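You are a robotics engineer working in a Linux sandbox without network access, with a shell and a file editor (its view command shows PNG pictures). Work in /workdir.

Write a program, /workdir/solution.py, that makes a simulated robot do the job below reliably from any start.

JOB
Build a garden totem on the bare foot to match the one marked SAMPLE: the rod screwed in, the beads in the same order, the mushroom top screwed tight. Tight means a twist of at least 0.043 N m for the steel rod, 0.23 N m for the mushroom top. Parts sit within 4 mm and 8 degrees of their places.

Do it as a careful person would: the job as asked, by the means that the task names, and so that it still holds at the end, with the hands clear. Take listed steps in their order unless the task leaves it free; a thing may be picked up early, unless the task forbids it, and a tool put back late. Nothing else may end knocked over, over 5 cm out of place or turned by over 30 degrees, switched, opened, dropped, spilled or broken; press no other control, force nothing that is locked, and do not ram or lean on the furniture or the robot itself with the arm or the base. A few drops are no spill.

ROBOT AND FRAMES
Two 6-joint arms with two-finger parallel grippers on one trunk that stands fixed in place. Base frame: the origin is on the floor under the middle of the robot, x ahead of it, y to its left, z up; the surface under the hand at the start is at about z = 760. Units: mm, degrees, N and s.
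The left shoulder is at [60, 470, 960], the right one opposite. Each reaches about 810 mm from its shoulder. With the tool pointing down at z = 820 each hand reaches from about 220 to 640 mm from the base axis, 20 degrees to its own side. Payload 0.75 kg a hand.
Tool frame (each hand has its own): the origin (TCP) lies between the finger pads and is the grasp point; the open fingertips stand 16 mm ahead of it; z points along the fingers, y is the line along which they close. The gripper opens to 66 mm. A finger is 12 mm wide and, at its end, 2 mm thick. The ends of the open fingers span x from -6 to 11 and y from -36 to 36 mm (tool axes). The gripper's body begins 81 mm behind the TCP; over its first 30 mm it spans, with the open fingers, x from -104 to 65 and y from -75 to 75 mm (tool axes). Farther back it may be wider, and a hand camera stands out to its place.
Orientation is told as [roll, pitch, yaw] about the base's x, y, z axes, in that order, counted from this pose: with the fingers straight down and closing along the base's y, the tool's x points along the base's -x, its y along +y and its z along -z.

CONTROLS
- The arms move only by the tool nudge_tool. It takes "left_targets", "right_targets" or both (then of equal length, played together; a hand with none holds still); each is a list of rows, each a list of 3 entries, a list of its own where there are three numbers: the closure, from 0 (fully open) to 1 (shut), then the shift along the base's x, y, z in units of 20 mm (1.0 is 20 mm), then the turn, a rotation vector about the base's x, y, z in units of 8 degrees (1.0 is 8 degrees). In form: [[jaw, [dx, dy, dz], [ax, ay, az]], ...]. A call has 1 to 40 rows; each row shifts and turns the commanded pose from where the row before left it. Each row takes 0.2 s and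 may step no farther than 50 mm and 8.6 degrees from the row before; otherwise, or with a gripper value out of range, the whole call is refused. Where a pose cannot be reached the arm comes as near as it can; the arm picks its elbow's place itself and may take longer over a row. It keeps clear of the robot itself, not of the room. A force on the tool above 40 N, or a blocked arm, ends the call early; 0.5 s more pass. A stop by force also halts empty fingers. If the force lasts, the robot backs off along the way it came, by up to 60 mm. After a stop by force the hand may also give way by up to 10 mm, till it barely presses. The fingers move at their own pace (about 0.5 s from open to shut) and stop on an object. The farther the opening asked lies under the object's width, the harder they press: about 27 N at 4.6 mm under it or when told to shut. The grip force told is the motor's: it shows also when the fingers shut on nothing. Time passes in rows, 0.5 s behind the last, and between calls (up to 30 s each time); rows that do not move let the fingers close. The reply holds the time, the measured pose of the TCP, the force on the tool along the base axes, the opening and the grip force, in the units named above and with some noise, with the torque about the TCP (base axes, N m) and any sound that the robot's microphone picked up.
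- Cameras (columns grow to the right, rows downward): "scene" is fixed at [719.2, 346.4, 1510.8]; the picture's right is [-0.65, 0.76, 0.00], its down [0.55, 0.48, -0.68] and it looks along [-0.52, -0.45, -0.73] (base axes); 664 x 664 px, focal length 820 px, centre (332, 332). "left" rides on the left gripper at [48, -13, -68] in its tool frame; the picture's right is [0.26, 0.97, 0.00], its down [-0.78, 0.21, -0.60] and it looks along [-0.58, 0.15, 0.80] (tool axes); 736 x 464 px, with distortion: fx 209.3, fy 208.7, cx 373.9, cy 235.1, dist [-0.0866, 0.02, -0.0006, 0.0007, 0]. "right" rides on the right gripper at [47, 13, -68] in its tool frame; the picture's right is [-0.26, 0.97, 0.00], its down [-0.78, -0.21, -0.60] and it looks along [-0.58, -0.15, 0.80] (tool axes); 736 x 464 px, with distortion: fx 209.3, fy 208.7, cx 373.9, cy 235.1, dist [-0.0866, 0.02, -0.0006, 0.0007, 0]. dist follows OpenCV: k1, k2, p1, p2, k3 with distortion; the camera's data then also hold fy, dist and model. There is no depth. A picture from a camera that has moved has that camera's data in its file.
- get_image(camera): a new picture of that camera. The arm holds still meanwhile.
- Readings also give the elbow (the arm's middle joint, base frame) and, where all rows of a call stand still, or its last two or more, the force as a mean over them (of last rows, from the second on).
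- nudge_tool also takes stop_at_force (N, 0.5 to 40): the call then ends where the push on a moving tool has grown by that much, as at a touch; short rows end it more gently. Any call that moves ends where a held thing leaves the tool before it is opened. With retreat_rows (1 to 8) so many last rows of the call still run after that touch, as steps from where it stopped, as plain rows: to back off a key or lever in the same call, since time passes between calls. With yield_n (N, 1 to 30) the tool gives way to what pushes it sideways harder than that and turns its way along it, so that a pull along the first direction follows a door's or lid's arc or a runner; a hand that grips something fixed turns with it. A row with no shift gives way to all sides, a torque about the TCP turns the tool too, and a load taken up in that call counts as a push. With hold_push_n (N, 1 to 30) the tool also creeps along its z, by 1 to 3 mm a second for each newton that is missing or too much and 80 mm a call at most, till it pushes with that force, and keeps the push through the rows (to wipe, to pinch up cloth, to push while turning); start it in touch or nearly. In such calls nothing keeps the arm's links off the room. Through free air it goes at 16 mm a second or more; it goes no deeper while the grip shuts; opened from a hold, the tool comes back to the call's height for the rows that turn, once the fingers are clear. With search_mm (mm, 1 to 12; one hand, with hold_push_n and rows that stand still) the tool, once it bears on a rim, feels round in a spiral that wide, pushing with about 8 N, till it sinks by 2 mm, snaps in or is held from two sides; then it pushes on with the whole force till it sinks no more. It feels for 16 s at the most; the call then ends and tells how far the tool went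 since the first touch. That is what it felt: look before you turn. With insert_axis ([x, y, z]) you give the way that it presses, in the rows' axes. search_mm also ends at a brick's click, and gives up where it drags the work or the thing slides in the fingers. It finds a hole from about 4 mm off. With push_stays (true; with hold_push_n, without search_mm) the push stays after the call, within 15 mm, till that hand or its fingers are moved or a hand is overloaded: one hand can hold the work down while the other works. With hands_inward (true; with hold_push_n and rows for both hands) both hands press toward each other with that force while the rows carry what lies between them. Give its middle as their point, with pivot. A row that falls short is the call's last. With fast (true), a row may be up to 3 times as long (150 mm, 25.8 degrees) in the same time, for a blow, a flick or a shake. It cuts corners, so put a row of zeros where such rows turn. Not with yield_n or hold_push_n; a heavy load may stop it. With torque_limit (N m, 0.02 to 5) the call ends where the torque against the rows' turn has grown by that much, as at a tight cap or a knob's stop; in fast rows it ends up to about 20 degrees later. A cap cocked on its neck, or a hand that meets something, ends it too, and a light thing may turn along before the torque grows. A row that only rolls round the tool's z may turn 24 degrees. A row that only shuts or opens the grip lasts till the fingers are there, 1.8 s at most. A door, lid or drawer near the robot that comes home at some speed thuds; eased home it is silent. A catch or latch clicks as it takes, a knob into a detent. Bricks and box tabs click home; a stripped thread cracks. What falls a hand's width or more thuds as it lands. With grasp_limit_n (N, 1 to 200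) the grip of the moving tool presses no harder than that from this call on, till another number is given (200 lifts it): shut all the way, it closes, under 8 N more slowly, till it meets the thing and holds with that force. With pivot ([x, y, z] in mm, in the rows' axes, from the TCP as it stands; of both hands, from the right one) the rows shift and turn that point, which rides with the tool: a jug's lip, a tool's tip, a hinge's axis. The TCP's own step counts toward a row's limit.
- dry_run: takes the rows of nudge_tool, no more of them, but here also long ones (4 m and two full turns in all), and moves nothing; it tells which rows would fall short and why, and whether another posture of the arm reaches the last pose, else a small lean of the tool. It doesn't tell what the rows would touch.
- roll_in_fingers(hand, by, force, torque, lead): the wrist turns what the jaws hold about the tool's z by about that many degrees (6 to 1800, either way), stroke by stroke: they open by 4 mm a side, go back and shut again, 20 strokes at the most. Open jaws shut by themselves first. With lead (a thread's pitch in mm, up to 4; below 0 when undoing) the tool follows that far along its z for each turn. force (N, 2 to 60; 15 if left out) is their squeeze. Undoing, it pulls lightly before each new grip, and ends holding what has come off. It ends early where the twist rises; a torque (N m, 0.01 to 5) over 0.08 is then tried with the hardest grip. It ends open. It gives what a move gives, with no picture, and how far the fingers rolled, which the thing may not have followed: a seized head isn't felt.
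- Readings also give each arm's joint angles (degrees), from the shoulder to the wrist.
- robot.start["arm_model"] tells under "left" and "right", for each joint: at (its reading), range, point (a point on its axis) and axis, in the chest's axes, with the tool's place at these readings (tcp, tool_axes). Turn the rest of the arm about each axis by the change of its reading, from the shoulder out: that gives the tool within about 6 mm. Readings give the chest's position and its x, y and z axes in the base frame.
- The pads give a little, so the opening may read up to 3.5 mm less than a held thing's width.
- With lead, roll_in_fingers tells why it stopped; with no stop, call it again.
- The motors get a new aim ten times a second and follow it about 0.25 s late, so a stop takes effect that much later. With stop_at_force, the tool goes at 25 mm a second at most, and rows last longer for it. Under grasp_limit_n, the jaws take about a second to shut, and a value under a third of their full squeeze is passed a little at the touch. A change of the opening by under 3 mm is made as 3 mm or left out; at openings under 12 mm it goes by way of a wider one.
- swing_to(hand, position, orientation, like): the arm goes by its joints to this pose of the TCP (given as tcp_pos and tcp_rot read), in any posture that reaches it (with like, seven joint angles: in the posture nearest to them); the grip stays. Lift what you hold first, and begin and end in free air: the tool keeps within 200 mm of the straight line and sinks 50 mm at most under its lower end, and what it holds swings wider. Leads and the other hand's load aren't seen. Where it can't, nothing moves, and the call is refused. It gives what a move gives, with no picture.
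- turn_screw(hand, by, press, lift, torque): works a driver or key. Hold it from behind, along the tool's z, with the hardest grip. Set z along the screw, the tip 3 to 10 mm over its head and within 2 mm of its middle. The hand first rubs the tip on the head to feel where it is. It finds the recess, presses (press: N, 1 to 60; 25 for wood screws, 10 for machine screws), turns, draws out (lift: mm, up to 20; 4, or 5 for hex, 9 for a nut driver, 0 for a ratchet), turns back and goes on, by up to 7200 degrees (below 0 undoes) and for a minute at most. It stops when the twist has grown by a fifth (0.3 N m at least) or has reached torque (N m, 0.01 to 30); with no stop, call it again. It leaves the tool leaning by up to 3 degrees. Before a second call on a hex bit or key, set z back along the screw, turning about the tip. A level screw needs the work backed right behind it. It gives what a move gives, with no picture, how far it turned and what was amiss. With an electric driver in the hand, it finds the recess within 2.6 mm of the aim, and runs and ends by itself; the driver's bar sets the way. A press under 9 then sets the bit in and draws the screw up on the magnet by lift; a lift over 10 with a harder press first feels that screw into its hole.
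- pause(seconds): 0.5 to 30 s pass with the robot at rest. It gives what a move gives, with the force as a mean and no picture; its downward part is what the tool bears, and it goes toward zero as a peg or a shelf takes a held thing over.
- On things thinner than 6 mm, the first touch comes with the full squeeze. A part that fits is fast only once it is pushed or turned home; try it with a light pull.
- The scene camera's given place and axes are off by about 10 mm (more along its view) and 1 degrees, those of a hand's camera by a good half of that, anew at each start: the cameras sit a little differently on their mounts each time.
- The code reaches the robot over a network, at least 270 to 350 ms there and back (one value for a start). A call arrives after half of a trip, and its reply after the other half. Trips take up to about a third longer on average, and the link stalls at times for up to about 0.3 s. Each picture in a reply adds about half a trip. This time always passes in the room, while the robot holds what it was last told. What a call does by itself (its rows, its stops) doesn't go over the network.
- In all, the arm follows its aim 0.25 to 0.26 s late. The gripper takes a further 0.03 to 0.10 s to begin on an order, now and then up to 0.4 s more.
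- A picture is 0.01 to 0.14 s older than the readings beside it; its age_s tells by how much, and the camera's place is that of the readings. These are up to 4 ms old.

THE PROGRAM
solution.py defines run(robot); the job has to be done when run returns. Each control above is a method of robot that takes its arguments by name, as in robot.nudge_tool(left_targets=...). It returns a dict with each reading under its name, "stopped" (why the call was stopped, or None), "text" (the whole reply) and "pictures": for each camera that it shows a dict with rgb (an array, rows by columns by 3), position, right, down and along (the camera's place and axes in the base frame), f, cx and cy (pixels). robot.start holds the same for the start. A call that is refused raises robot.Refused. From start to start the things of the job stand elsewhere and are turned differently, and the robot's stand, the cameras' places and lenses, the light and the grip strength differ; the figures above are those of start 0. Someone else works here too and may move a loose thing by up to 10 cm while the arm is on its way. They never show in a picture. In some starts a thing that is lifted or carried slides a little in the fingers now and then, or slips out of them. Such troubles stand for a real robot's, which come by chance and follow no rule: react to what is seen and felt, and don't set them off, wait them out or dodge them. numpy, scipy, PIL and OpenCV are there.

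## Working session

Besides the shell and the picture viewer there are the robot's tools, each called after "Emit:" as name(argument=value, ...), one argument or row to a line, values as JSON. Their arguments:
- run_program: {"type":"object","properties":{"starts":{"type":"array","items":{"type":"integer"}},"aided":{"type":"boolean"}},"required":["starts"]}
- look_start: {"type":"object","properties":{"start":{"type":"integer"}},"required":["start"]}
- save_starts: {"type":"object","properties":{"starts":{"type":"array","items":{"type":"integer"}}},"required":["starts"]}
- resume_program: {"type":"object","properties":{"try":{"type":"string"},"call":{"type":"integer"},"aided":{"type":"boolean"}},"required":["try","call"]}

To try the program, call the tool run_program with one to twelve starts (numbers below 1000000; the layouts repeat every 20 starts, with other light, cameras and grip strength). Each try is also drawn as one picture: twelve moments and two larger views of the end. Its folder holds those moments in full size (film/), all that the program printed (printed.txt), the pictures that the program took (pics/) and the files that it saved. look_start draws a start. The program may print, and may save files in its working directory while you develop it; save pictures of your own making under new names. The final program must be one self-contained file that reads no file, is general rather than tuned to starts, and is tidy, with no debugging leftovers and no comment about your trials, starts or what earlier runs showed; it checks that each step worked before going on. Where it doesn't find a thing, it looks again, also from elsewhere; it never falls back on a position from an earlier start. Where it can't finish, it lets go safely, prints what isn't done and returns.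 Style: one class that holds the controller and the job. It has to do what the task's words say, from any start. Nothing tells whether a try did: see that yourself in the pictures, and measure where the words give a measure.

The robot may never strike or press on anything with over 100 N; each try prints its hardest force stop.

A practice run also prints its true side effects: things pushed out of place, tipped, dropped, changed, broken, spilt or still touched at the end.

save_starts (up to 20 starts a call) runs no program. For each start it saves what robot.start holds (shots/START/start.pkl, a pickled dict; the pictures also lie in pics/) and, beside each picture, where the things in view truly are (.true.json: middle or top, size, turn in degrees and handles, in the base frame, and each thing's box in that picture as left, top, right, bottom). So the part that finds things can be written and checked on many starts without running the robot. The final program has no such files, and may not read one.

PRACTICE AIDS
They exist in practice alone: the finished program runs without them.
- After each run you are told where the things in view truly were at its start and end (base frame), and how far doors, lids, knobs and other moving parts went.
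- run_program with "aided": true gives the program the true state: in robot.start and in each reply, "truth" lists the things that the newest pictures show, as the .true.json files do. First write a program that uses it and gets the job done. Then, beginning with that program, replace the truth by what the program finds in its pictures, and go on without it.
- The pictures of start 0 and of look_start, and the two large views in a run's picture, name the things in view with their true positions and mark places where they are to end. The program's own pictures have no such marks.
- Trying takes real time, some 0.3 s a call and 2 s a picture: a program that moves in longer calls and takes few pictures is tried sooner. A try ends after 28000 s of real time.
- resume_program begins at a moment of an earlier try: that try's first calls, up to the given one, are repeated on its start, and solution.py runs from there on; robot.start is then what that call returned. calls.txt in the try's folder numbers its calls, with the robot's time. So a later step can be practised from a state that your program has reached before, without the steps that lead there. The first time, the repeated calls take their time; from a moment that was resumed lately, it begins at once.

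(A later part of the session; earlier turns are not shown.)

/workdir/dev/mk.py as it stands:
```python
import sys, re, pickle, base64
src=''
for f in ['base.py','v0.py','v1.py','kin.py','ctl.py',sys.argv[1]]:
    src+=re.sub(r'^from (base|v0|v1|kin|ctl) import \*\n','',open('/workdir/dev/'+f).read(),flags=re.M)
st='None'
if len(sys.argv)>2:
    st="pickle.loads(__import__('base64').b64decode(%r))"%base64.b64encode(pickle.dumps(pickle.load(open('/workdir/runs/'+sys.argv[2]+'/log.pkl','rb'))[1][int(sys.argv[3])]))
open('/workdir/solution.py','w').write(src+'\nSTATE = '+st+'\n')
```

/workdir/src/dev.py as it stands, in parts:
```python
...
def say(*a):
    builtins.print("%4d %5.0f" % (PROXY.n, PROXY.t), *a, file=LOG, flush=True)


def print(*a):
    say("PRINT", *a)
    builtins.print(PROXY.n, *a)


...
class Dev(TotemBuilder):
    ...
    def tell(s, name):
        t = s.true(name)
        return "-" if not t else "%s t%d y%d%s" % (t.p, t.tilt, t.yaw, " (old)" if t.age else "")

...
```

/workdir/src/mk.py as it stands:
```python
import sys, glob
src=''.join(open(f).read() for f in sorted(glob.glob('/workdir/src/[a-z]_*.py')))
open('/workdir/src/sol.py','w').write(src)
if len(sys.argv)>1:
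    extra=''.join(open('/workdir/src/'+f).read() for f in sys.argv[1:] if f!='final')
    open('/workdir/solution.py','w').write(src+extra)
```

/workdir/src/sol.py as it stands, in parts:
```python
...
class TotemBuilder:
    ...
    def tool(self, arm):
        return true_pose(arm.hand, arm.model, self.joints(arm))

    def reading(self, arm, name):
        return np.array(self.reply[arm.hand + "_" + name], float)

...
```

View /workdir/pics/ends047.png

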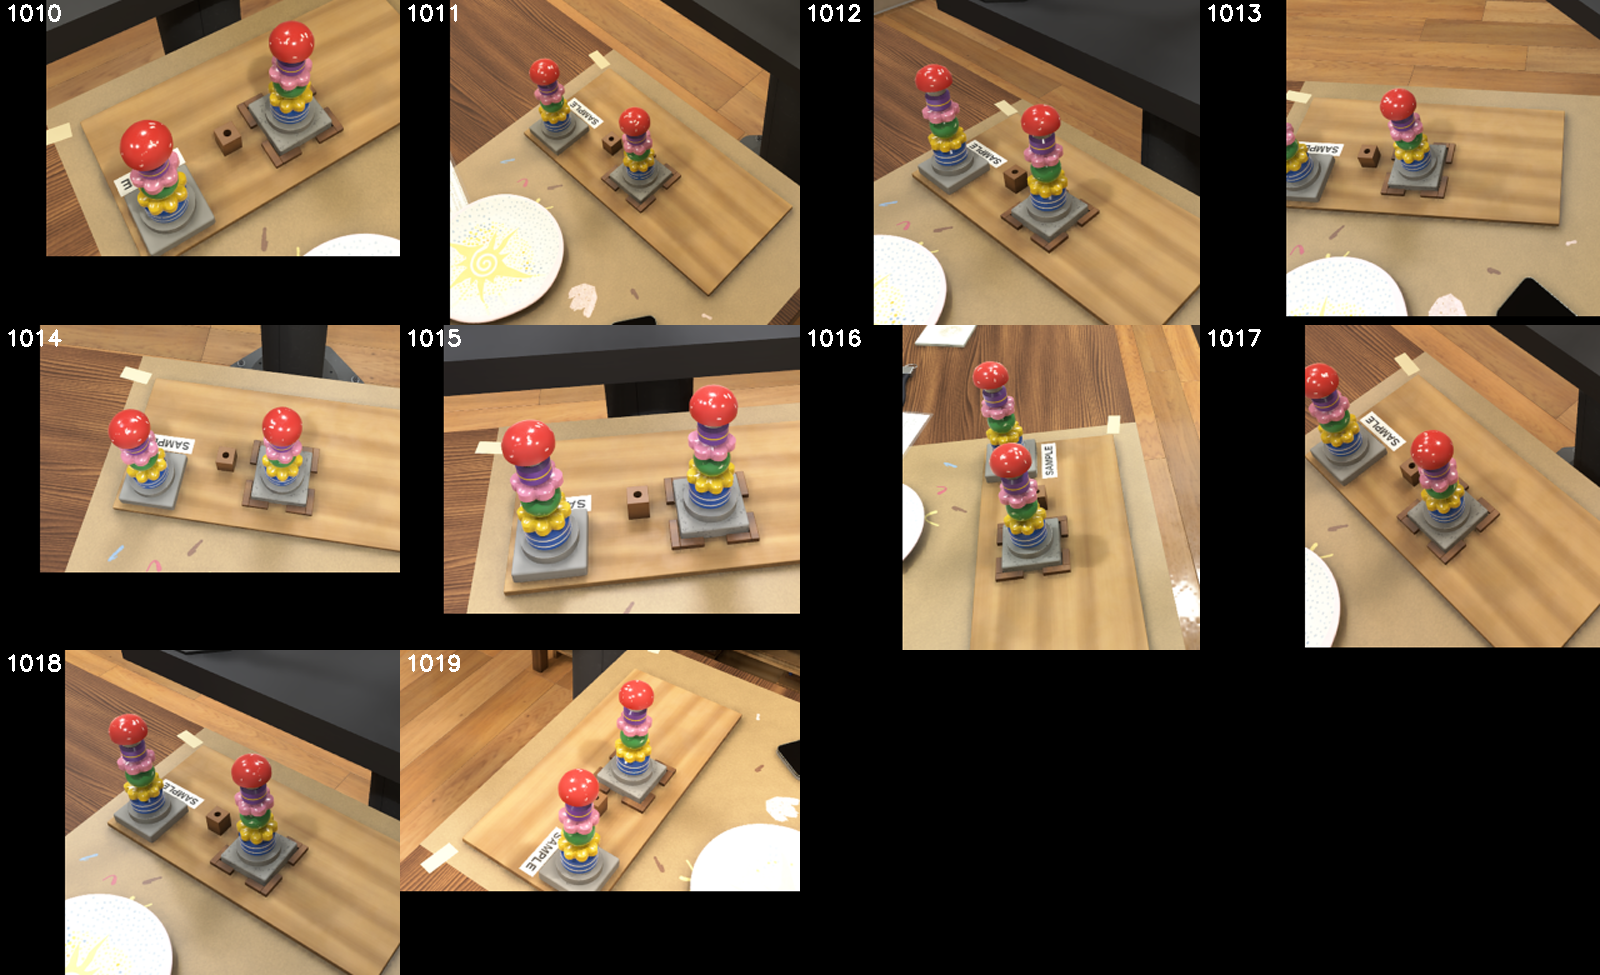

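Emit:
run_program(
  starts=[1020,1021,1022,1023,1024,1025,1026,1027,1028,1029],
  aided=false,
)

```text
start 1020: the program ran to its end; ended at 789 s after 421 calls; force stops 0; side effects: none; picture: runs/048_start1020/film.png
truly, at the start (base frame, mm): blue bead middle [305.0, -56.0, 785.0], turned 60.0 degrees; yellow bead middle [306.0, -153.0, 778.0], turned -118.0 degrees; green bead middle [484.0, -146.0, 788.0], turned -23.0 degrees; pink bead middle [303.0, 231.0, 768.0], turned 177.0 degrees; purple bead middle [450.0, 66.0, 783.0], turned -89.0 degrees; steel rod middle [415.0, -135.0, 842.0], turned -90.0 degrees; mushroom top middle [369.0, 152.0, 790.0], turned -52.0 degrees; sample totem middle [457.0, -235.0, 866.0], turned -90.0 degrees; bare totem foot middle [425.0, -50.0, 785.0], turned -90.0 degrees; totem board middle [395.0, -50.0, 780.0], turned -90.0 degrees
truly, at the end (base frame, mm): blue bead middle [425.0, -50.0, 815.0], turned 49.0 degrees; yellow bead middle [424.0, -49.0, 838.0], turned -101.0 degrees; green bead middle [424.0, -50.0, 863.0], turned 87.0 degrees; pink bead middle [424.0, -50.0, 889.0], turned -127.0 degrees; purple bead middle [424.0, -50.0, 909.0], turned -99.0 degrees; steel rod middle [424.0, -49.0, 862.0], turned -82.0 degrees; mushroom top middle [424.0, -49.0, 942.0], turned -149.0 degrees; sample totem middle [457.0, -235.0, 866.0], turned -90.0 degrees
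truly, parts that move: phone side button slides from 0 (shut) to 1 (open) mm: -0 at the start, -0 to -0 on the way, -0 at the end

start 1021: the program ran to its end; ended at 747 s after 432 calls; force stops 0; side effects: none; picture: runs/048_start1021/film.png
truly, at the start (base frame, mm): blue bead middle [348.0, 12.0, 785.0], turned 70.0 degrees; yellow bead middle [464.0, 265.0, 778.0], turned 45.0 degrees; green bead middle [318.0, -141.0, 780.0], turned 175.0 degrees; pink bead middle [526.0, 380.0, 768.0], turned -165.0 degrees; purple bead middle [312.0, 212.0, 777.0], turned 86.0 degrees; steel rod middle [465.0, 15.0, 842.0], turned -90.0 degrees; mushroom top middle [383.0, 100.0, 790.0], turned -101.0 degrees; sample totem middle [507.0, -85.0, 866.0], turned -90.0 degrees; bare totem foot middle [475.0, 100.0, 785.0], turned -90.0 degrees; totem board middle [445.0, 100.0, 780.0], turned -90.0 degrees; phone middle [709.0, 333.0, 765.0], turned -126.0 degrees
truly, at the end (base frame, mm): blue bead middle [474.0, 100.0, 815.0], turned 107.0 degrees; yellow bead middle [475.0, 100.0, 838.0], turned 31.0 degrees; green bead middle [476.0, 100.0, 863.0], turned 175.0 degrees; pink bead middle [476.0, 99.0, 889.0], turned -144.0 degrees; purple bead middle [476.0, 99.0, 909.0], turned 38.0 degrees; mushroom top middle [475.0, 100.0, 942.0], turned 175.0 degrees

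start 1022: the program ran to its end; ended at 871 s after 468 calls; force stops 0; side effects: none; picture: runs/048_start1022/film.png
truly, at the start (base frame, mm): blue bead middle [262.0, 85.0, 785.0], turned 23.0 degrees; yellow bead middle [254.0, 208.0, 778.0], turned 34.0 degrees; green bead middle [256.0, -92.0, 788.0], turned -90.0 degrees; pink bead middle [348.0, 326.0, 778.0], turned 165.0 degrees; purple bead middle [413.0, 9.0, 783.0], turned -170.0 degrees; steel rod middle [365.0, 15.0, 842.0], turned -90.0 degrees; mushroom top middle [453.0, 183.0, 790.0], turned 75.0 degrees; sample totem middle [407.0, -85.0, 866.0], turned -90.0 degrees; bare totem foot middle [375.0, 100.0, 785.0], turned -90.0 degrees; totem board middle [345.0, 100.0, 780.0], turned -90.0 degrees; phone middle [609.0, 333.0, 765.0], turned -126.0 degrees; painted plate middle [649.0, 33.0, 771.0], turned -90.0 degrees; braided cord middle [633.0, -310.0, 766.0]
truly, at the end (base frame, mm): blue bead middle [375.0, 99.0, 815.0], turned 34.0 degrees; yellow bead middle [375.0, 100.0, 838.0], turned 17.0 degrees; green bead middle [375.0, 100.0, 863.0], turned -79.0 degrees; pink bead middle [375.0, 99.0, 889.0], turned 141.0 degrees; purple bead middle [375.0, 100.0, 909.0], turned 173.0 degrees; mushroom top middle [375.0, 100.0, 942.0], turned -66.0 degrees; dusty tile middle [555.0, -550.0, 763.0], turned -104.0 degrees
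Trouble: stopped in row 5 (left hand): the held thing left the tool; the commanded pose is now the measured one

start 1023: the program ran to its end; ended at 689 s after 390 calls; force stops 0; side effects: none; picture: runs/048_start1023/film.png
truly, at the start (base frame, mm): blue bead middle [265.0, -36.0, 780.0], turned 18.0 degrees; yellow bead middle [497.0, 324.0, 768.0], turned -156.0 degrees; green bead middle [460.0, -55.0, 788.0], turned 160.0 degrees; pink bead middle [349.0, 273.0, 778.0], turned -24.0 degrees; purple bead middle [380.0, 132.0, 783.0], turned -90.0 degrees; steel rod middle [415.0, -35.0, 842.0], turned -90.0 degrees; mushroom top middle [379.0, 194.0, 790.0], turned -93.0 degrees; sample totem middle [457.0, -135.0, 866.0], turned -90.0 degrees; bare totem foot middle [425.0, 50.0, 785.0], turned -90.0 degrees; totem board middle [395.0, 50.0, 780.0], turned -90.0 degrees; painted plate middle [699.0, -18.0, 771.0], turned -90.0 degrees; phone middle [659.0, 283.0, 765.0], turned -126.0 degrees
truly, at the end (base frame, mm): blue bead middle [425.0, 50.0, 815.0], turned 130.0 degrees; yellow bead middle [424.0, 49.0, 838.0], turned -124.0 degrees; green bead middle [425.0, 49.0, 863.0], turned 148.0 degrees; pink bead middle [425.0, 49.0, 889.0], turned -35.0 degrees; purple bead middle [425.0, 48.0, 909.0], turned -41.0 degrees; mushroom top middle [425.0, 49.0, 942.0], turned 179.0 degrees

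start 1024: the program ran to its end; ended at 989 s after 507 calls; force stops 0; side effects: none; picture: runs/048_start1024/film.png
truly, at the start (base frame, mm): blue bead middle [380.0, -115.0, 785.0], turned -90.0 degrees; yellow bead middle [547.0, 184.0, 778.0], turned -47.0 degrees; green bead middle [317.0, 58.0, 780.0], turned 138.0 degrees; pink bead middle [384.0, 275.0, 768.0], turned -115.0 degrees; purple bead middle [374.0, -44.0, 783.0], turned 72.0 degrees; steel rod middle [465.0, -85.0, 842.0], turned -90.0 degrees; mushroom top middle [396.0, 98.0, 790.0], turned -19.0 degrees; bare totem foot middle [475.0, 0.0, 785.0], turned -90.0 degrees; totem board middle [445.0, 0.0, 780.0], turned -90.0 degrees; sample totem middle [507.0, -185.0, 866.0], turned -90.0 degrees
truly, at the end (base frame, mm): blue bead middle [476.0, 1.0, 815.0], turned -72.0 degrees; yellow bead middle [475.0, 0.0, 838.0], turned -45.0 degrees; green bead middle [475.0, 1.0, 863.0], turned 96.0 degrees; pink bead middle [476.0, 1.0, 889.0], turned 97.0 degrees; purple bead middle [476.0, 1.0, 909.0], turned 69.0 degrees; mushroom top middle [476.0, 0.0, 942.0], turned -94.0 degrees
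Trouble: stopped in row 7 (left hand): the held thing left the tool; the commanded pose is now the measured one

start 1025: the program ran to its end; ended at 925 s after 458 calls; force stops 0; side effects: none; picture: runs/048_start1025/film.png
truly, at the start (base frame, mm): blue bead middle [314.0, -138.0, 780.0], turned -167.0 degrees; yellow bead middle [549.0, 191.0, 778.0], turned -170.0 degrees; green bead middle [420.0, -188.0, 788.0], turned -76.0 degrees; pink bead middle [417.0, 248.0, 774.0], turned -22.0 degrees; purple bead middle [346.0, 105.0, 783.0], turned 134.0 degrees; steel rod middle [465.0, -85.0, 842.0], turned -90.0 degrees; mushroom top middle [365.0, -43.0, 790.0], turned -147.0 degrees; sample totem middle [507.0, -185.0, 866.0], turned -90.0 degrees; bare totem foot middle [475.0, 0.0, 785.0], turned -90.0 degrees; totem board middle [445.0, 0.0, 780.0], turned -90.0 degrees
truly, at the end (base frame, mm): blue bead middle [476.0, 1.0, 815.0], turned -122.0 degrees; yellow bead middle [477.0, 1.0, 838.0], turned 172.0 degrees; green bead middle [477.0, 1.0, 863.0], turned -17.0 degrees; pink bead middle [477.0, 1.0, 889.0], turned -125.0 degrees; purple bead middle [476.0, 1.0, 909.0], turned 118.0 degrees; mushroom top middle [476.0, 0.0, 942.0], turned 94.0 degrees

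start 1026: the program ran to its end; ended at 757 s after 411 calls; force stops 0; side effects: none; picture: runs/048_start1026/film.png
truly, at the start (base frame, mm): blue bead middle [306.0, -317.0, 785.0], turned -117.0 degrees; yellow bead middle [308.0, 71.0, 768.0], turned 58.0 degrees; green bead middle [321.0, -419.0, 788.0], turned 47.0 degrees; pink bead middle [271.0, -199.0, 778.0], turned -116.0 degrees; purple bead middle [249.0, -8.0, 783.0], turned 154.0 degrees; steel rod middle [365.0, -285.0, 842.0], turned -90.0 degrees; mushroom top middle [378.0, -118.0, 790.0], turned 85.0 degrees; sample totem middle [407.0, -385.0, 866.0], turned -90.0 degrees; bare totem foot middle [375.0, -200.0, 785.0], turned -90.0 degrees; totem board middle [345.0, -200.0, 780.0], turned -90.0 degrees; phone middle [609.0, 33.0, 765.0], turned -126.0 degrees
truly, at the end (base frame, mm): blue bead middle [375.0, -200.0, 815.0], turned -96.0 degrees; yellow bead middle [376.0, -198.0, 838.0], turned 19.0 degrees; green bead middle [376.0, -199.0, 863.0], turned 55.0 degrees; pink bead middle [376.0, -199.0, 889.0], turned -125.0 degrees; purple bead middle [376.0, -198.0, 909.0], turned 130.0 degrees; steel rod middle [376.0, -199.0, 862.0], turned -50.0 degrees; mushroom top middle [376.0, -199.0, 942.0], turned -41.0 degrees; sample totem middle [407.0, -385.0, 866.0], turned -90.0 degrees; bare totem foot middle [376.0, -199.0, 785.0], turned -89.0 degrees; totem board middle [345.0, -200.0, 780.0], turned -90.0 degrees
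truly, parts that move: phone side button slides from 0 (shut) to 1 (open) mm: -0 at the start, -0 to -0 on the way, -0 at the end

start 1027: the program ran to its end; ended at 887 s after 447 calls; force stops 0; side effects: none; picture: runs/048_start1027/film.png
truly, at the start (base frame, mm): blue bead middle [402.0, -65.0, 785.0], turned -94.0 degrees; yellow bead middle [555.0, 155.0, 778.0], turned -90.0 degrees; green bead middle [416.0, 46.0, 788.0], turned -88.0 degrees; pink bead middle [550.0, 341.0, 768.0], turned 26.0 degrees; purple bead middle [399.0, 156.0, 783.0], turned -176.0 degrees; steel rod middle [515.0, -35.0, 842.0], turned -90.0 degrees; mushroom top middle [475.0, 146.0, 790.0], turned -84.0 degrees; sample totem middle [557.0, -135.0, 866.0], turned -90.0 degrees; totem board middle [495.0, 50.0, 780.0], turned -90.0 degrees; bare totem foot middle [525.0, 50.0, 785.0], turned -90.0 degrees
truly, at the end (base frame, mm): blue bead middle [525.0, 49.0, 815.0], turned -73.0 degrees; yellow bead middle [524.0, 50.0, 838.0], turned -115.0 degrees; green bead middle [525.0, 50.0, 863.0], turned -77.0 degrees; pink bead middle [525.0, 50.0, 889.0], turned 27.0 degrees; purple bead middle [526.0, 49.0, 909.0], turned 154.0 degrees; mushroom top middle [525.0, 50.0, 942.0], turned 176.0 degrees

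start 1028: the program ran to its end; ended at 550 s after 416 calls; force stops 1, the hardest at 40 N; side effects: none; picture: runs/048_start1028/film.png
truly, at the start (base frame, mm): blue bead middle [314.0, 73.0, 785.0], turned -24.0 degrees; yellow bead middle [424.0, 65.0, 778.0], turned 66.0 degrees; green bead middle [296.0, -96.0, 788.0], turned 5.0 degrees; pink bead middle [408.0, 145.0, 778.0], turned 88.0 degrees; purple bead middle [486.0, 134.0, 783.0], turned 172.0 degrees; steel rod middle [415.0, -135.0, 842.0], turned -90.0 degrees; mushroom top middle [293.0, -7.0, 790.0], turned -123.0 degrees; bare totem foot middle [425.0, -50.0, 785.0], turned -90.0 degrees; totem board middle [395.0, -50.0, 780.0], turned -90.0 degrees; sample totem middle [457.0, -235.0, 866.0], turned -90.0 degrees
truly, at the end (base frame, mm): blue bead middle [307.0, 89.0, 785.0], turned -25.0 degrees; yellow bead middle [417.0, 80.0, 778.0], turned 65.0 degrees; green bead middle [286.0, -80.0, 788.0], turned 4.0 degrees; pink bead middle [402.0, 160.0, 778.0], turned 87.0 degrees; purple bead middle [480.0, 147.0, 783.0], turned 171.0 degrees; steel rod middle [306.0, 174.0, 774.0], turned -51.0 degrees; mushroom top middle [285.0, 10.0, 790.0], turned -123.0 degrees; sample totem middle [446.0, -221.0, 866.0], turned -91.0 degrees
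Trouble: stopped in row 8 (left hand): the force on the tool passed its limit at 40 N (the readings are from after the stop); the commanded pose is now the measured one
Trouble: the left arm doesn't get where it should
Trouble: the left arm doesn't get where it should
Trouble: the steel rod doesn't go in
Trouble: the steel rod doesn't go in
Trouble: the steel rod doesn't go in
Trouble: the steel rod doesn't go in
Trouble: the steel rod doesn't go in
Not done: standing the rod in the foot, screwing the rod tight, threading the blue bead, threading the yellow bead, threading the green bead, threading the pink bead, threading the purple bead, setting the top on the rod, screwing the top tight

start 1029: the program ran to its end; ended at 1010 s after 513 calls; force stops 1, the hardest at 40 N; side effects: none; picture: runs/048_start1029/film.png
truly, at the start (base frame, mm): blue bead middle [439.0, -23.0, 785.0], turned -19.0 degrees; yellow bead middle [375.0, 160.0, 775.0], turned -100.0 degrees; green bead middle [468.0, -123.0, 788.0], turned 126.0 degrees; pink bead middle [507.0, 176.0, 778.0], turned -101.0 degrees; purple bead middle [362.0, -134.0, 773.0], turned 143.0 degrees; steel rod middle [515.0, -35.0, 842.0], turned -90.0 degrees; mushroom top middle [439.0, 70.0, 790.0], turned 1.0 degrees; sample totem middle [557.0, -135.0, 866.0], turned -90.0 degrees; totem board middle [495.0, 50.0, 780.0], turned -90.0 degrees; bare totem foot middle [525.0, 50.0, 785.0], turned -90.0 degrees
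truly, at the end (base frame, mm): blue bead middle [522.0, 52.0, 815.0], turned -52.0 degrees; yellow bead middle [523.0, 53.0, 838.0], turned -1.0 degrees; green bead middle [522.0, 52.0, 863.0], turned 139.0 degrees; pink bead middle [522.0, 52.0, 889.0], turned -108.0 degrees; purple bead middle [523.0, 53.0, 909.0], turned -163.0 degrees; mushroom top middle [523.0, 52.0, 942.0], turned -111.0 degrees
Trouble: stopped in row 8 (left hand): the force on the tool passed its limit at 40 N (the readings are from after the stop); the commanded pose is now the measured one
Trouble: the steel rod doesn't go in
```

```bash
cd /workdir; for s in 1028 1029; do echo == $s; sed -n 8,45p runs/048_start$s/calls.txt | tr '\n' ';'; echo; ls runs/048_start$s/pics | head -60 | tr '\n' ' '; echo; done
```

```text
== 1028
8 20.7 s nudge_tool;9 21.1 s get_image;10 23.8 s nudge_tool;11 28.0 s nudge_tool;12 33.1 s nudge_tool;13 33.4 s get_image;14 36.7 s nudge_tool;15 37.1 s get_image;16 39.5 s nudge_tool;17 39.9 s get_image;18 41.9 s nudge_tool;19 42.3 s get_image;20 44.0 s nudge_tool;21 46.3 s nudge_tool;22 47.5 s swing_to;23 49.1 s nudge_tool;24 50.3 s swing_to;25 52.0 s nudge_tool;26 53.1 s swing_to;27 54.8 s nudge_tool;28 57.9 s nudge_tool;29 58.2 s get_image;30 60.1 s nudge_tool;31 61.3 s nudge_tool;32 62.6 s nudge_tool;33 63.9 s nudge_tool;34 65.2 s nudge_tool;35 66.5 s nudge_tool;36 67.9 s nudge_tool;37 69.2 s nudge_tool;38 70.5 s nudge_tool;39 71.9 s nudge_tool;40 73.2 s nudge_tool;41 74.5 s nudge_tool;42 75.9 s nudge_tool;43 77.2 s nudge_tool;44 78.5 s nudge_tool;45 79.8 s nudge_tool;
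000_left.json 000_left.png 000_right.json 000_right.png 000_scene.json 000_scene.png 006_left.json 006_left.png 007_right.json 007_right.png 011_right.json 011_right.png 018_left.json 018_left.png 020_left.json 020_left.png 023_left.json 023_left.png 025_left.json 025_left.png 038_left.json 038_left.png 071_left.json 071_left.png 072_left.json 072_left.png 075_left.json 075_left.png 077_left.json 077_left.png 090_left.json 090_left.png 093_left.json 093_left.png 095_left.json 095_left.png 102_left.json 102_left.png 104_left.json 104_left.png 107_left.json 107_left.png 119_left.json 119_left.png 124_left.json 124_left.png 126_left.json 126_left.png 130_left.json 130_left.png 161_left.json 161_left.png 162_left.json 162_left.png 164_left.json 164_left.png 166_left.json 166_left.png 178_left.json 178_left.png 
== 1029
8 19.4 s nudge_tool;9 19.8 s get_image;10 22.0 s nudge_tool;11 25.1 s nudge_tool;12 25.5 s get_image;13 28.6 s nudge_tool;14 29.0 s get_image;15 31.4 s nudge_tool;16 31.8 s get_image;17 33.7 s nudge_tool;18 35.0 s nudge_tool;19 36.3 s nudge_tool;20 36.6 s get_image;21 38.4 s nudge_tool;22 41.0 s nudge_tool;23 42.1 s swing_to;24 43.8 s nudge_tool;25 46.7 s nudge_tool;26 47.1 s get_image;27 48.8 s nudge_tool;28 50.1 s nudge_tool;29 51.5 s nudge_tool;30 52.7 s nudge_tool;31 54.0 s nudge_tool;32 55.3 s nudge_tool;33 56.6 s nudge_tool;34 57.9 s nudge_tool;35 59.1 s nudge_tool;36 60.4 s nudge_tool;37 61.7 s nudge_tool;38 63.0 s nudge_tool;39 64.3 s nudge_tool;40 65.6 s nudge_tool;41 66.8 s nudge_tool;42 68.2 s nudge_tool;43 69.5 s nudge_tool;44 70.9 s nudge_tool;45 72.2 s nudge_tool;
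000_left.json 000_left.png 000_right.json 000_right.png 000_scene.json 000_scene.png 006_left.json 006_left.png 007_right.json 007_right.png 011_left.json 011_left.png 015_left.json 015_left.png 018_left.json 018_left.png 020_left.json 020_left.png 025_left.json 025_left.png 033_left.json 033_left.png 066_left.json 066_left.png 067_left.json 067_left.png 070_left.json 070_left.png 072_left.json 072_left.png 086_left.json 086_left.png 088_left.json 088_left.png 090_left.json 090_left.png 099_left.json 099_left.png 101_left.json 101_left.png 105_left.json 105_left.png 136_left.json 136_left.png 137_left.json 137_left.png 140_left.json 140_left.png 142_left.json 142_left.png 151_left.json 151_left.png 154_left.json 154_left.png 158_left.json 158_left.png 162_left.json 162_left.png 165_left.json 165_left.png 
```

View /workdir/runs/048_start1028/film.png

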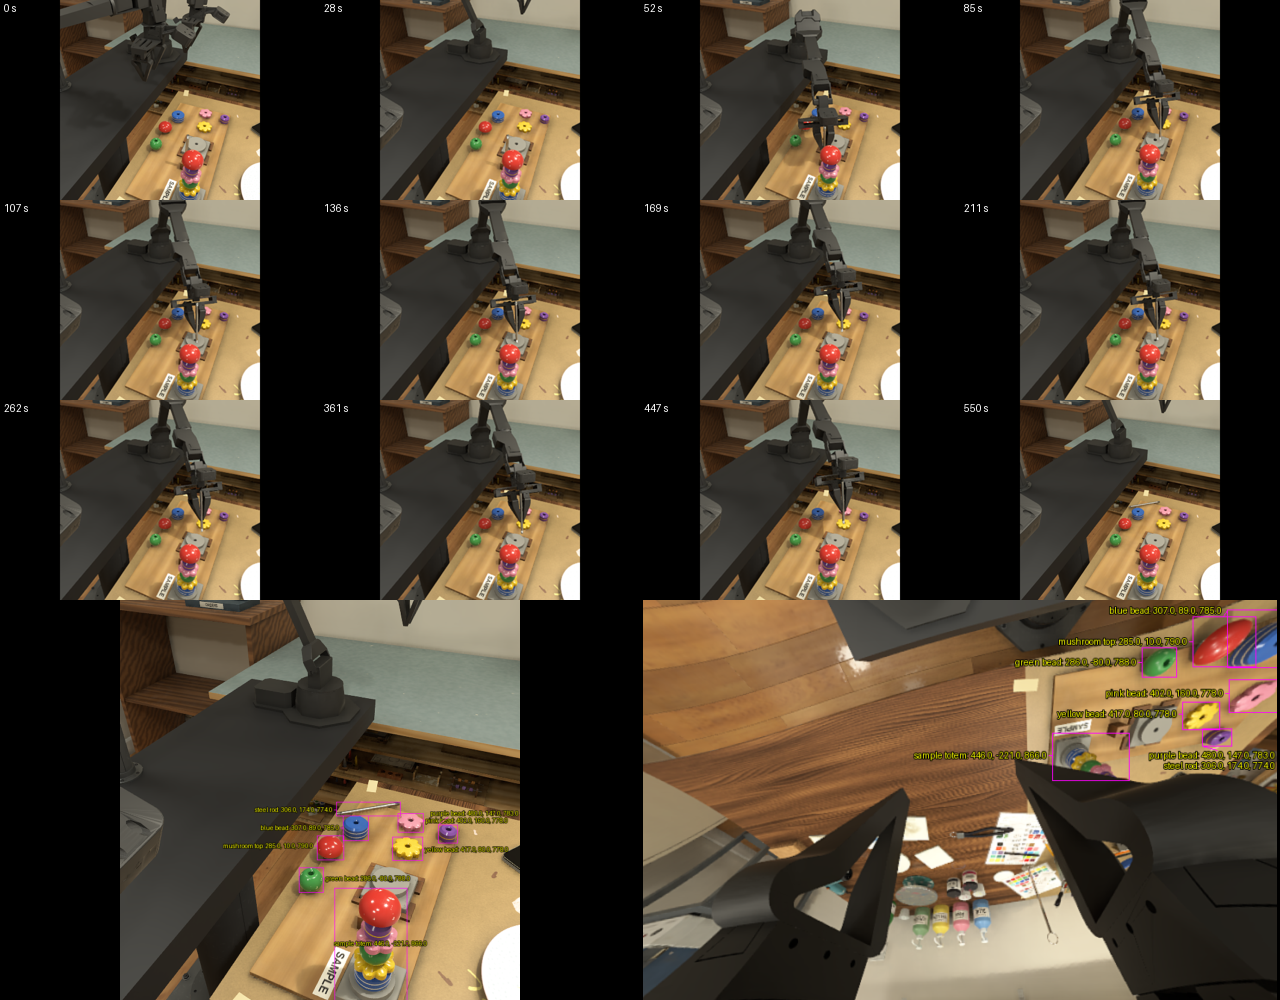

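```bash
cd /workdir/src; cat > p10.py <<'EOF'
# experiment: stop after the rod stands in the foot, or after the first troubles
_steps = Dev.steps
Dev.steps = lambda s: itertools.islice(_steps(s), 3)
_nudge = Dev.nudge
def nudge(s, arm, steps, **k):
    try: _nudge(s, arm, steps, **k)
    finally:
        if 15 < s.robot.n < 32:
            say("        nudge", len(steps), "rows; tool", s.tool(arm).place, "F", s.reading(arm, "wrist_force"), "T", s.reading(arm, "wrist_torque").round(2).tolist(), "w", s.reading(arm, "grip_width"), "rod", s.tell("steel rod"), "board", s.tell("totem board"))
Dev.nudge = nudge
_feel = Dev.feel_length
def feel_length(s, arm, axes):
    _feel(s, arm, axes)
    raise SystemExit
Dev.feel_length = feel_length
EOF
python3 mk.py dev.py p10.py
```

```text
(no output)
```

Emit:
run_program(
  starts=[1028,1029],
  aided=true,
)

```text
start 1028: the program ran to its end; ended at 89 s after 52 calls; force stops 0; side effects: totem rod is still touched; picture: runs/049_start1028/film.png
truly, at the start (base frame, mm): blue bead middle [314.0, 73.0, 785.0], turned -24.0 degrees; yellow bead middle [424.0, 65.0, 778.0], turned 66.0 degrees; green bead middle [296.0, -96.0, 788.0], turned 5.0 degrees; pink bead middle [408.0, 145.0, 778.0], turned 88.0 degrees; purple bead middle [486.0, 134.0, 783.0], turned 172.0 degrees; steel rod middle [415.0, -135.0, 842.0], turned -90.0 degrees; mushroom top middle [293.0, -7.0, 790.0], turned -123.0 degrees; bare totem foot middle [425.0, -50.0, 785.0], turned -90.0 degrees; totem board middle [395.0, -50.0, 780.0], turned -90.0 degrees; sample totem middle [457.0, -235.0, 866.0], turned -90.0 degrees
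truly, at the end (base frame, mm): blue bead middle [314.0, 73.0, 785.0], turned -24.0 degrees; yellow bead middle [424.0, 65.0, 778.0], turned 66.0 degrees; green bead middle [296.0, -96.0, 788.0], turned 5.0 degrees; pink bead middle [408.0, 145.0, 778.0], turned 88.0 degrees; purple bead middle [486.0, 134.0, 783.0], turned 172.0 degrees; steel rod middle [435.0, -43.0, 879.0], turned -91.0 degrees; mushroom top middle [293.0, -7.0, 790.0], turned -123.0 degrees; bare totem foot middle [425.0, -50.0, 785.0], turned -90.0 degrees; totem board middle [395.0, -50.0, 780.0], turned -90.0 degrees; sample totem middle [457.0, -235.0, 866.0], turned -90.0 degrees; painted plate middle [699.0, -118.0, 771.0], turned -90.0 degrees; phone middle [659.0, 183.0, 765.0], turned -126.0 degrees; palette middle [799.0, 42.0, 766.0], turned -52.0 degrees

start 1029: the program ran to its end; ended at 81 s after 51 calls; force stops 0; side effects: totem rod is still touched; picture: runs/049_start1029/film.png
truly, at the start (base frame, mm): blue bead middle [439.0, -23.0, 785.0], turned -19.0 degrees; yellow bead middle [375.0, 160.0, 775.0], turned -100.0 degrees; green bead middle [468.0, -123.0, 788.0], turned 126.0 degrees; pink bead middle [507.0, 176.0, 778.0], turned -101.0 degrees; purple bead middle [362.0, -134.0, 773.0], turned 143.0 degrees; steel rod middle [515.0, -35.0, 842.0], turned -90.0 degrees; mushroom top middle [439.0, 70.0, 790.0], turned 1.0 degrees; sample totem middle [557.0, -135.0, 866.0], turned -90.0 degrees; totem board middle [495.0, 50.0, 780.0], turned -90.0 degrees; bare totem foot middle [525.0, 50.0, 785.0], turned -90.0 degrees
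truly, at the end (base frame, mm): blue bead middle [439.0, -23.0, 785.0], turned -19.0 degrees; yellow bead middle [375.0, 160.0, 775.0], turned -100.0 degrees; green bead middle [468.0, -123.0, 788.0], turned 126.0 degrees; pink bead middle [507.0, 176.0, 778.0], turned -101.0 degrees; purple bead middle [362.0, -134.0, 773.0], turned 143.0 degrees; steel rod middle [534.0, 59.0, 880.0], turned -84.0 degrees; mushroom top middle [439.0, 70.0, 790.0], turned 1.0 degrees; bare totem foot middle [525.0, 50.0, 785.0], turned -90.0 degrees; totem board middle [495.0, 50.0, 780.0], turned -90.0 degrees; sample totem middle [557.0, -135.0, 866.0], turned -90.0 degrees; painted plate middle [799.0, -18.0, 771.0], turned -90.0 degrees; phone middle [759.0, 283.0, 765.0], turned -126.0 degrees; palette middle [899.0, 142.0, 766.0], turned -52.0 degrees
```

```bash
cd /workdir; grep -A3 -E "approach|nudge" runs/049_start1028/log.txt | cut -c1-260 | head -30; cat > solution.py <<'EOF'
def run(robot):
    s = robot.start
    print({k: v for k, v in s.items() if k.startswith("left_") or k == "stopped"})
    for cam in ("left", "scene"):
        r = robot.get_image(camera=cam)
        for t in r.get("truth", []):
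            if t["name"] in ("steel rod", "totem board"):
                print(cam, {k: v for k, v in t.items() if k != "box"})
EOF
```

```text
  16    40         nudge 5 rows; tool [-11.5 -82.8  82.1] F [ 0.2 -1.3  2.8] T [0.2, 0.06, -0.03] w 28.1 rod [-10. -85.  72.] t0 y-90 board [-30.   0.  10.] t0 y-90
  17    40   look left q0.56 at [-11.4 -82.9  82. ] dq [ 0.2 -0.2 -0.2 -3.1 -0.7 -2.8] foot [-0.   0.3] cpu 0.2 | st [0. 0. 0.] t0/0 q1.00
  18    42         nudge 4 rows; tool [-10.9 -82.5  54.7] F [ 0.2 -1.   3.1] T [0.1, 0.17, 0.03] w 28.1 rod [-10. -85.  72.] t0 y-90 board [-30.   0.  10.] t0 y-90
  19    42   look left q0.47 at [-11.  -82.4  54.6] dq [ 0.3 -0.2 -0.1 -3.1 -0.7 -2.8] foot [0.1 0.3] cpu 0.2 | st [0. 0. 0.] t0/0 q1.00
  19    42   approach steel rod 0.20 -> pose([-11.5 -82.4  54.6] z[0.32, -0.56, -0.77]) | true [-10. -85.  72.] t0 y-90
  20    44         nudge 1 rows; tool [-11.  -82.3  54.1] F [ 1.6 -1.   4.5] T [0.23, 0.14, 0.03] w 6.8 rod [-10. -85.  72.] t0 y-90 board [-30.   0.  10.] t0 y-90
  21    48         nudge 13 rows; tool [-14.7 -82.1 160.5] F [ 0.  -0.8 -5.8] T [-0.1, -0.18, 0.01] w 6.8 rod [-13. -84. 178.] t0 y-95 board [-30.   0.  10.] t0 y-90
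  21    48   pick_up steel rod -> left | true [-13. -84. 178.] t0 y-95
  22    51         nudge 11 rows; tool [  0.2   2.1 172.5] F [  8.7 -13.   -0.8] T [0.1, 0.16, 0.02] w 6.8 rod [  2.   0. 190.] t1 y-90 board [-30.   0.  10.] t0 y-90
  23    51   look left q0.60 at [  0.1   2.2 172.7] dq [ 0.3 -0.2 -0.2 -3.1 -0.6 -2.8] foot [-0.   0.4] cpu 0.2 | 
  23    51      held steel rod est [  1.7  -0.1 190.7] t0 true [  2.   0. 190.] t1 y-90 foot [ 0.  0. 15.] t0 y-90 w 6.8
  24    53         nudge 2 rows; tool [  7.6  10.2 174.2] F [  8.4 -13.1  -1.3] T [0.2, 0.03, 0.0] w 6.8 rod [  9.   8. 192.] t1 y-90 board [-30.   0.  10.] t0 y-90
  25    54         nudge 2 rows; tool [  8.1   9.7 173.8] F [-3.5  3.9 -0.1] T [0.01, -0.08, -0.01] w 6.8 rod [  9.   7. 191.] t1 y-90 board [-30.   0.  10.] t0 y-90
  26    56         nudge 2 rows; tool [  8.6   9.3 170.7] F [-1.3  1.1  1.9] T [0.19, 0.01, -0.01] w 6.8 rod [ 10.   7. 188.] t1 y-90 board [-30.   0.  10.] t0 y-90
  27    57         nudge 2 rows; tool [  8.2   9.6 163.7] F [ 1.  -2.1  2.4] T [0.18, 0.11, 0.01] w 6.8 rod [  9.   7. 181.] t1 y-90 board [-30.   0.  10.] t0 y-90
  28    58         nudge 2 rows; tool [  8.5   9.5 159.6] F [ 1.6 -1.9  3. ] T [0.1, 0.12, 0.0] w 6.8 rod [  9.   7. 177.] t1 y-90 board [-30.   0.  10.] t0 y-90
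  29    60         nudge 2 rows; tool [  8.3  10.3 154.1] F [ 0.8 -2.1  2.9] T [0.13, 0.19, -0.01] w 6.8 rod [  9.   8. 171.] t1 y-90 board [-30.   0.  10.] t0 y-90
  30    61         nudge 2 rows; tool [  8.7   9.4 152.7] F [-3.   4.2  1.4] T [0.21, 0.07, -0.03] w 6.8 rod [ 10.   7. 170.] t1 y-90 board [-30.   0.  10.] t0 y-90
  31    62         nudge 2 rows; tool [  7.9   8.5 147.8] F [-1.2 -0.5  2.1] T [-0.02, -0.1, 0.0] w 6.8 rod [  9.   6. 165.] t1 y-90 board [-30.   0.  10.] t0 y-90
  49    86      sink 0.2/-1 3.7/0 4.6/1 1.6/2 1.6/3 0.1/2 2.6/1 1.8/2 0.3/2 1.5/0 2.1/2 1.0/2 0.4/2 2.3/2 1.2/3 0.5/3 -0.5/3 -0.3/1 2.0/2 -0.2/1 -1.2/1 -0.3/0 -0.0/2 0.7/3 2.5/5 4.8/5
  50    86   look left q0.48 at [ 9.7  8.4 84.6] dq [ 0.2 -0.2 -0.3 -3.  -0.5 -3. ] foot [ 0.3 -0. ] cpu 0.2 | 
  50    86      held steel rod est [ 11.1   6.2 102.6] t0 true [ 10.   6. 102.] t1 y-90 foot [ 0.  0. 15.] t0 y-90 w 6.8
```

Emit:
resume_program(
  try="048_start1028",
  call=20,
  aided=true,
)

```text
start 1028: the program ran to its end; ended at 45 s after 2 calls; force stops 0; side effects: totem rod is still touched; picture: runs/050_start1028/film.png
truly, at the start (base frame, mm): blue bead middle [314.0, 73.0, 785.0], turned -24.0 degrees; yellow bead middle [424.0, 65.0, 778.0], turned 66.0 degrees; green bead middle [296.0, -96.0, 788.0], turned 5.0 degrees; pink bead middle [408.0, 145.0, 778.0], turned 88.0 degrees; purple bead middle [486.0, 134.0, 783.0], turned 172.0 degrees; steel rod middle [415.0, -135.0, 842.0], turned -90.0 degrees; mushroom top middle [293.0, -7.0, 790.0], turned -123.0 degrees; bare totem foot middle [425.0, -50.0, 785.0], turned -90.0 degrees; totem board middle [395.0, -50.0, 780.0], turned -90.0 degrees; sample totem middle [457.0, -235.0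, 866.0], turned -90.0 degrees
truly, at the end (base frame, mm): blue bead middle [314.0, 73.0, 785.0], turned -24.0 degrees; yellow bead middle [424.0, 65.0, 778.0], turned 66.0 degrees; green bead middle [296.0, -96.0, 788.0], turned 5.0 degrees; pink bead middle [408.0, 145.0, 778.0], turned 88.0 degrees; purple bead middle [486.0, 134.0, 783.0], turned 172.0 degrees; steel rod middle [415.0, -135.0, 842.0], turned -90.0 degrees; mushroom top middle [293.0, -7.0, 790.0], turned -123.0 degrees; bare totem foot middle [425.0, -50.0, 785.0], turned -90.0 degrees; totem board middle [395.0, -50.0, 780.0], turned -90.0 degrees; sample totem middle [457.0, -235.0, 866.0], turned -90.0 degrees; painted plate middle [699.0, -118.0, 771.0], turned -90.0 degrees; phone middle [659.0, 183.0, 765.0], turned -126.0 degrees; palette middle [799.0, 42.0, 766.0], turned -52.0 degrees; braided cord middle [683.0, -460.0, 766.0]; glaze chart middle [778.0, -347.0, 760.0], turned -108.0 degrees; order slip middle [778.0, -361.0, 761.0], turned -99.0 degrees
{'stopped': None, 'left_tcp_pos': [411.2, -135.2, 819.2], 'left_tcp_rot': [6.3, -38.7, -67.3], 'left_wrist_force': [-0.2, -0.2, 4.7], 'left_mean force': [0.99, -1.26, 3.53], 'left_wrist_torque': [0.21, 0.2, 0.0], 'left_grip_width': 6.8, 'left_grasp_force': 22.3, 'left_joint angles': [60.4, 59.0, 0.0, 48.4, -3.5, 33.7, -2.5], 'left_elbow': [202.0, 220.2, 1064.1]}
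left {'name': 'steel rod', 'centre': [415.0, -135.0, 842.0], 'size': [8.0, 8.0, 144.0], 'yaw': -90.0, 'tilt': 0, 'foot_top_z': [770.0, 914.0]}
left {'name': 'totem board', 'centre': [395.0, -50.0, 780.0], 'size': [470.0, 220.0, 40.0], 'yaw': -90.0, 'tilt': 0, 'foot_top_z': [760.0, 800.0]}
scene {'name': 'steel rod', 'centre': [415.0, -135.0, 842.0], 'size': [8.0, 8.0, 144.0], 'yaw': -90.0, 'tilt': 0, 'foot_top_z': [770.0, 914.0]}
scene {'name': 'totem board', 'centre': [395.0, -50.0, 780.0], 'size': [470.0, 220.0, 40.0], 'yaw': -90.0, 'tilt': 0, 'foot_top_z': [760.0, 800.0]}
```

Emit:
resume_program(
  try="048_start1028",
  call=21,
  aided=true,
)

```text
start 1028: the program ran to its end; ended at 48 s after 2 calls; force stops 1, the hardest at 40 N; side effects: totem rod is still touched; picture: runs/051_start1028/film.png
truly, at the start (base frame, mm): blue bead middle [314.0, 73.0, 785.0], turned -24.0 degrees; yellow bead middle [424.0, 65.0, 778.0], turned 66.0 degrees; green bead middle [296.0, -96.0, 788.0], turned 5.0 degrees; pink bead middle [408.0, 145.0, 778.0], turned 88.0 degrees; purple bead middle [486.0, 134.0, 783.0], turned 172.0 degrees; steel rod middle [415.0, -135.0, 842.0], turned -90.0 degrees; mushroom top middle [293.0, -7.0, 790.0], turned -123.0 degrees; bare totem foot middle [425.0, -50.0, 785.0], turned -90.0 degrees; totem board middle [395.0, -50.0, 780.0], turned -90.0 degrees; sample totem middle [457.0, -235.0, 866.0], turned -90.0 degrees
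truly, at the end (base frame, mm): blue bead middle [312.0, 77.0, 785.0], turned -24.0 degrees; yellow bead middle [422.0, 69.0, 778.0], turned 66.0 degrees; green bead middle [294.0, -92.0, 788.0], turned 5.0 degrees; pink bead middle [406.0, 149.0, 778.0], turned 88.0 degrees; purple bead middle [484.0, 138.0, 783.0], turned 172.0 degrees; steel rod middle [410.0, -127.0, 849.0], turned -91.0 degrees; mushroom top middle [291.0, -3.0, 790.0], turned -123.0 degrees; bare totem foot middle [423.0, -46.0, 785.0], turned -90.0 degrees; totem board middle [393.0, -46.0, 780.0], turned -90.0 degrees; sample totem middle [454.0, -231.0, 866.0], turned -90.0 degrees; painted plate middle [699.0, -118.0, 771.0], turned -90.0 degrees; phone middle [659.0, 183.0, 765.0], turned -126.0 degrees; palette middle [799.0, 42.0, 766.0], turned -52.0 degrees; glaze chart middle [778.0, -347.0, 760.0], turned -108.0 degrees; braided cord middle [683.0, -460.0, 766.0]; order slip middle [778.0, -361.0, 761.0], turned -99.0 degrees
{'stopped': 'stopped in row 8 (left hand): the force on the tool passed its limit at 40 N (the readings are from after the stop); the commanded pose is now the measured one', 'left_tcp_pos': [407.8, -128.6, 826.6], 'left_tcp_rot': [5.9, -34.4, -67.1], 'left_wrist_force': [0.5, -1.8, 1.2], 'left_wrist_torque': [0.32, 0.06, -0.01], 'left_grip_width': 6.8, 'left_grasp_force': 21.7, 'left_joint angles': [60.5, 58.9, 0.0, 45.2, -3.3, 41.1, -3.1], 'left_elbow': [202.2, 219.9, 1064.1]}
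left {'name': 'steel rod', 'centre': [410.0, -127.0, 849.0], 'size': [8.0, 8.0, 144.0], 'yaw': -91.0, 'tilt': 5, 'foot_top_z': [777.0, 921.0]}
left {'name': 'totem board', 'centre': [393.0, -46.0, 780.0], 'size': [470.0, 220.0, 40.0], 'yaw': -90.0, 'tilt': 0, 'foot_top_z': [760.0, 800.0]}
scene {'name': 'steel rod', 'centre': [410.0, -127.0, 849.0], 'size': [8.0, 8.0, 144.0], 'yaw': -91.0, 'tilt': 5, 'foot_top_z': [777.0, 921.0]}
scene {'name': 'totem board', 'centre': [393.0, -46.0, 780.0], 'size': [470.0, 220.0, 40.0], 'yaw': -90.0, 'tilt': 0, 'foot_top_z': [760.0, 800.0]}
```

```bash
cd /workdir/src; grep -n -A14 "def pick_up" keep/v037/e_job.py | tail -8; grep -n -A14 "def pick_up" keep/v043/e_job.py | tail -8; cd ..; grep -h "pick_up steel rod" runs/04[3-6]_*/log.txt runs/03[0-9]_*/log.txt 2>/dev/null | awk '{print $(NF-4),$(NF-3),$(NF-2),$(NF-1),$NF}' | tail -90 | tr '\n' ';'; echo; grep -l "force on the tool" runs/*/printed.txt
```

```text
420-        if not self.grips(arm, part):
421-            raise RuntimeError("the grasp missed the " + part.name)
422-        arm.part, arm.held = part, pinched(grasp.pose, self.tool(arm))
423-        self.slide(arm, grasp.place + (20 + part.hover) * grasp.way, grasp.axes, 10, free=False)
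424-        return arm
425-
426-    def let_go(self, arm, clear_at):
427-        """Opens the fingers where they are and lifts them to this height."""
420-        if not self.grips(arm, part):
421-            raise RuntimeError("the grasp missed the " + part.name)
422-        arm.part, arm.held = part, pinched(grasp.pose, self.tool(arm))
423-        self.slide(arm, grasp.place + (20 + part.hover) * grasp.way, grasp.axes, 10, free=False)
424-        return arm
425-
426-    def let_go(self, arm, clear_at):
427-        """Opens the fingers where they are and lifts them to this height."""
steel rod can't be reached;[-11. -85. 182.] t0 y-90;[-12. -84. 183.] t0 y-91;steel rod doesn't keep still;steel rod doesn't keep still;steel rod doesn't keep still;steel rod doesn't keep still;steel rod doesn't keep still;[-10. -84. 176.] t0 y-91;-70. -113. 116.] t93 y175;[-10. -86. 159.] t0 y-90;75. -28. 107.] t92 y-93;[-108. 179. 118.] t90 y61;[-109. 179. 118.] t90 y61;[-123. 158. 116.] t90 y62;the steel rod isn't found;the steel rod isn't found;the steel rod isn't found;the steel rod isn't found;[-10. -85. 179.] t0 y-90;[-10. -86. 183.] t0 y-91;the steel rod isn't found;the steel rod isn't found;the steel rod isn't found;the steel rod isn't found;the steel rod isn't found;[-11. -82. 180.] t1 y-90;grasp missed the steel rod;is now the measured one;is now the measured one;the steel rod isn't found;the steel rod isn't found;[-11. -87. 177.] t1 y-91;48. -108. 114.] t90 y-138;[-114. 36. 118.] t86 y-88;[-10. -86. 155.] t0 y-95;steel rod can't be reached;steel rod can't be reached;steel rod can't be reached;steel rod can't be reached;steel rod can't be reached;[-12. -85. 181.] t0 y-90;[-10. -83. 178.] t0 y-90;-9. -86. 182.] t0 y-92;[-10. -84. 181.] t1 y-91;-9. -83. 182.] t0 y-90;-8. -82. 183.]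 t0 y-90;[-16. -73. 185.] t0 y-90;the steel rod isn't found;the steel rod isn't found;the steel rod isn't found;the steel rod isn't found;the steel rod isn't found;[-10. -85. 183.] t0 y-90;[-10. -84. 178.] t0 y-90;-82.7 181. ] t0 y-44;[-10. -85. 186.] t0 y-90;[-10. -85. 184.] t1 y-91;-9. -86. 184.] t0 y-90;-8. -84. 183.] t1 y-90;[-10. -86. 183.] t0 y-89;-82. 181. ] t0 y-45;[-10. -85. 182.] t0 y-89;[-11. -84. 185.] t0 y-90;-9. -86. 184.] t0 y-91;[-10. -86. 177.] t0 y-90;[-17. -71. 180.] t2 y-89;[-11. -84. 180.] t1 y-90;[-10. -87. 181.] t0 y-90;[-10. -84. 182.] t0 y-90;-9. -85. 180.] t0 y-90;-84.1 184. ] t0 y-45;[-10. -85. 185.] t0 y-90;[-10. -85. 183.] t0 y-92;[-10. -85. 182.] t1 y-90;[-11. -86. 182.] t0 y-91;[-10. -86. 181.] t0 y-90;[-11. -84. 179.] t0 y-90;-9. -86. 183.] t0 y-90;-8. -86. 182.] t0 y-90;[-10. -84. 180.] t0 y-90;[-10. -85. 184.] t0 y-90;[-10. -84. 184.] t1 y-90;-9. -86. 181.] t1 y-90;-82.7 179. ] t0 y-45;[-10. -83. 176.] t1 y-90;-84.1 179. ] t0 y-45;-8. -84. 183.] t0 y-90;[-10. -85. 185.] t1 y-90;[-10. -83. 179.] t0 y-90;
runs/029_start69/printed.txt
runs/048_start1028/printed.txt
runs/048_start1029/printed.txt
runs/051_start1028/printed.txt
```

```bash
cd /workdir; python3 - <<'EOF'
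import cv2,numpy as np
a=cv2.imread('runs/048_start1028/pics/025_left.png'); import glob
b=cv2.imread(sorted(glob.glob('runs/051_start1028/pics/*left.png'))[-1]); c=cv2.imread(sorted(glob.glob('runs/050_start1028/pics/*left.png'))[-1]); d=cv2.imread('runs/048_start1028/pics/038_left.png')
cv2.imwrite('pics/jam.png',np.vstack([np.hstack([a,c]),np.hstack([b,d])]))
EOF
```

```text
(no output)
```

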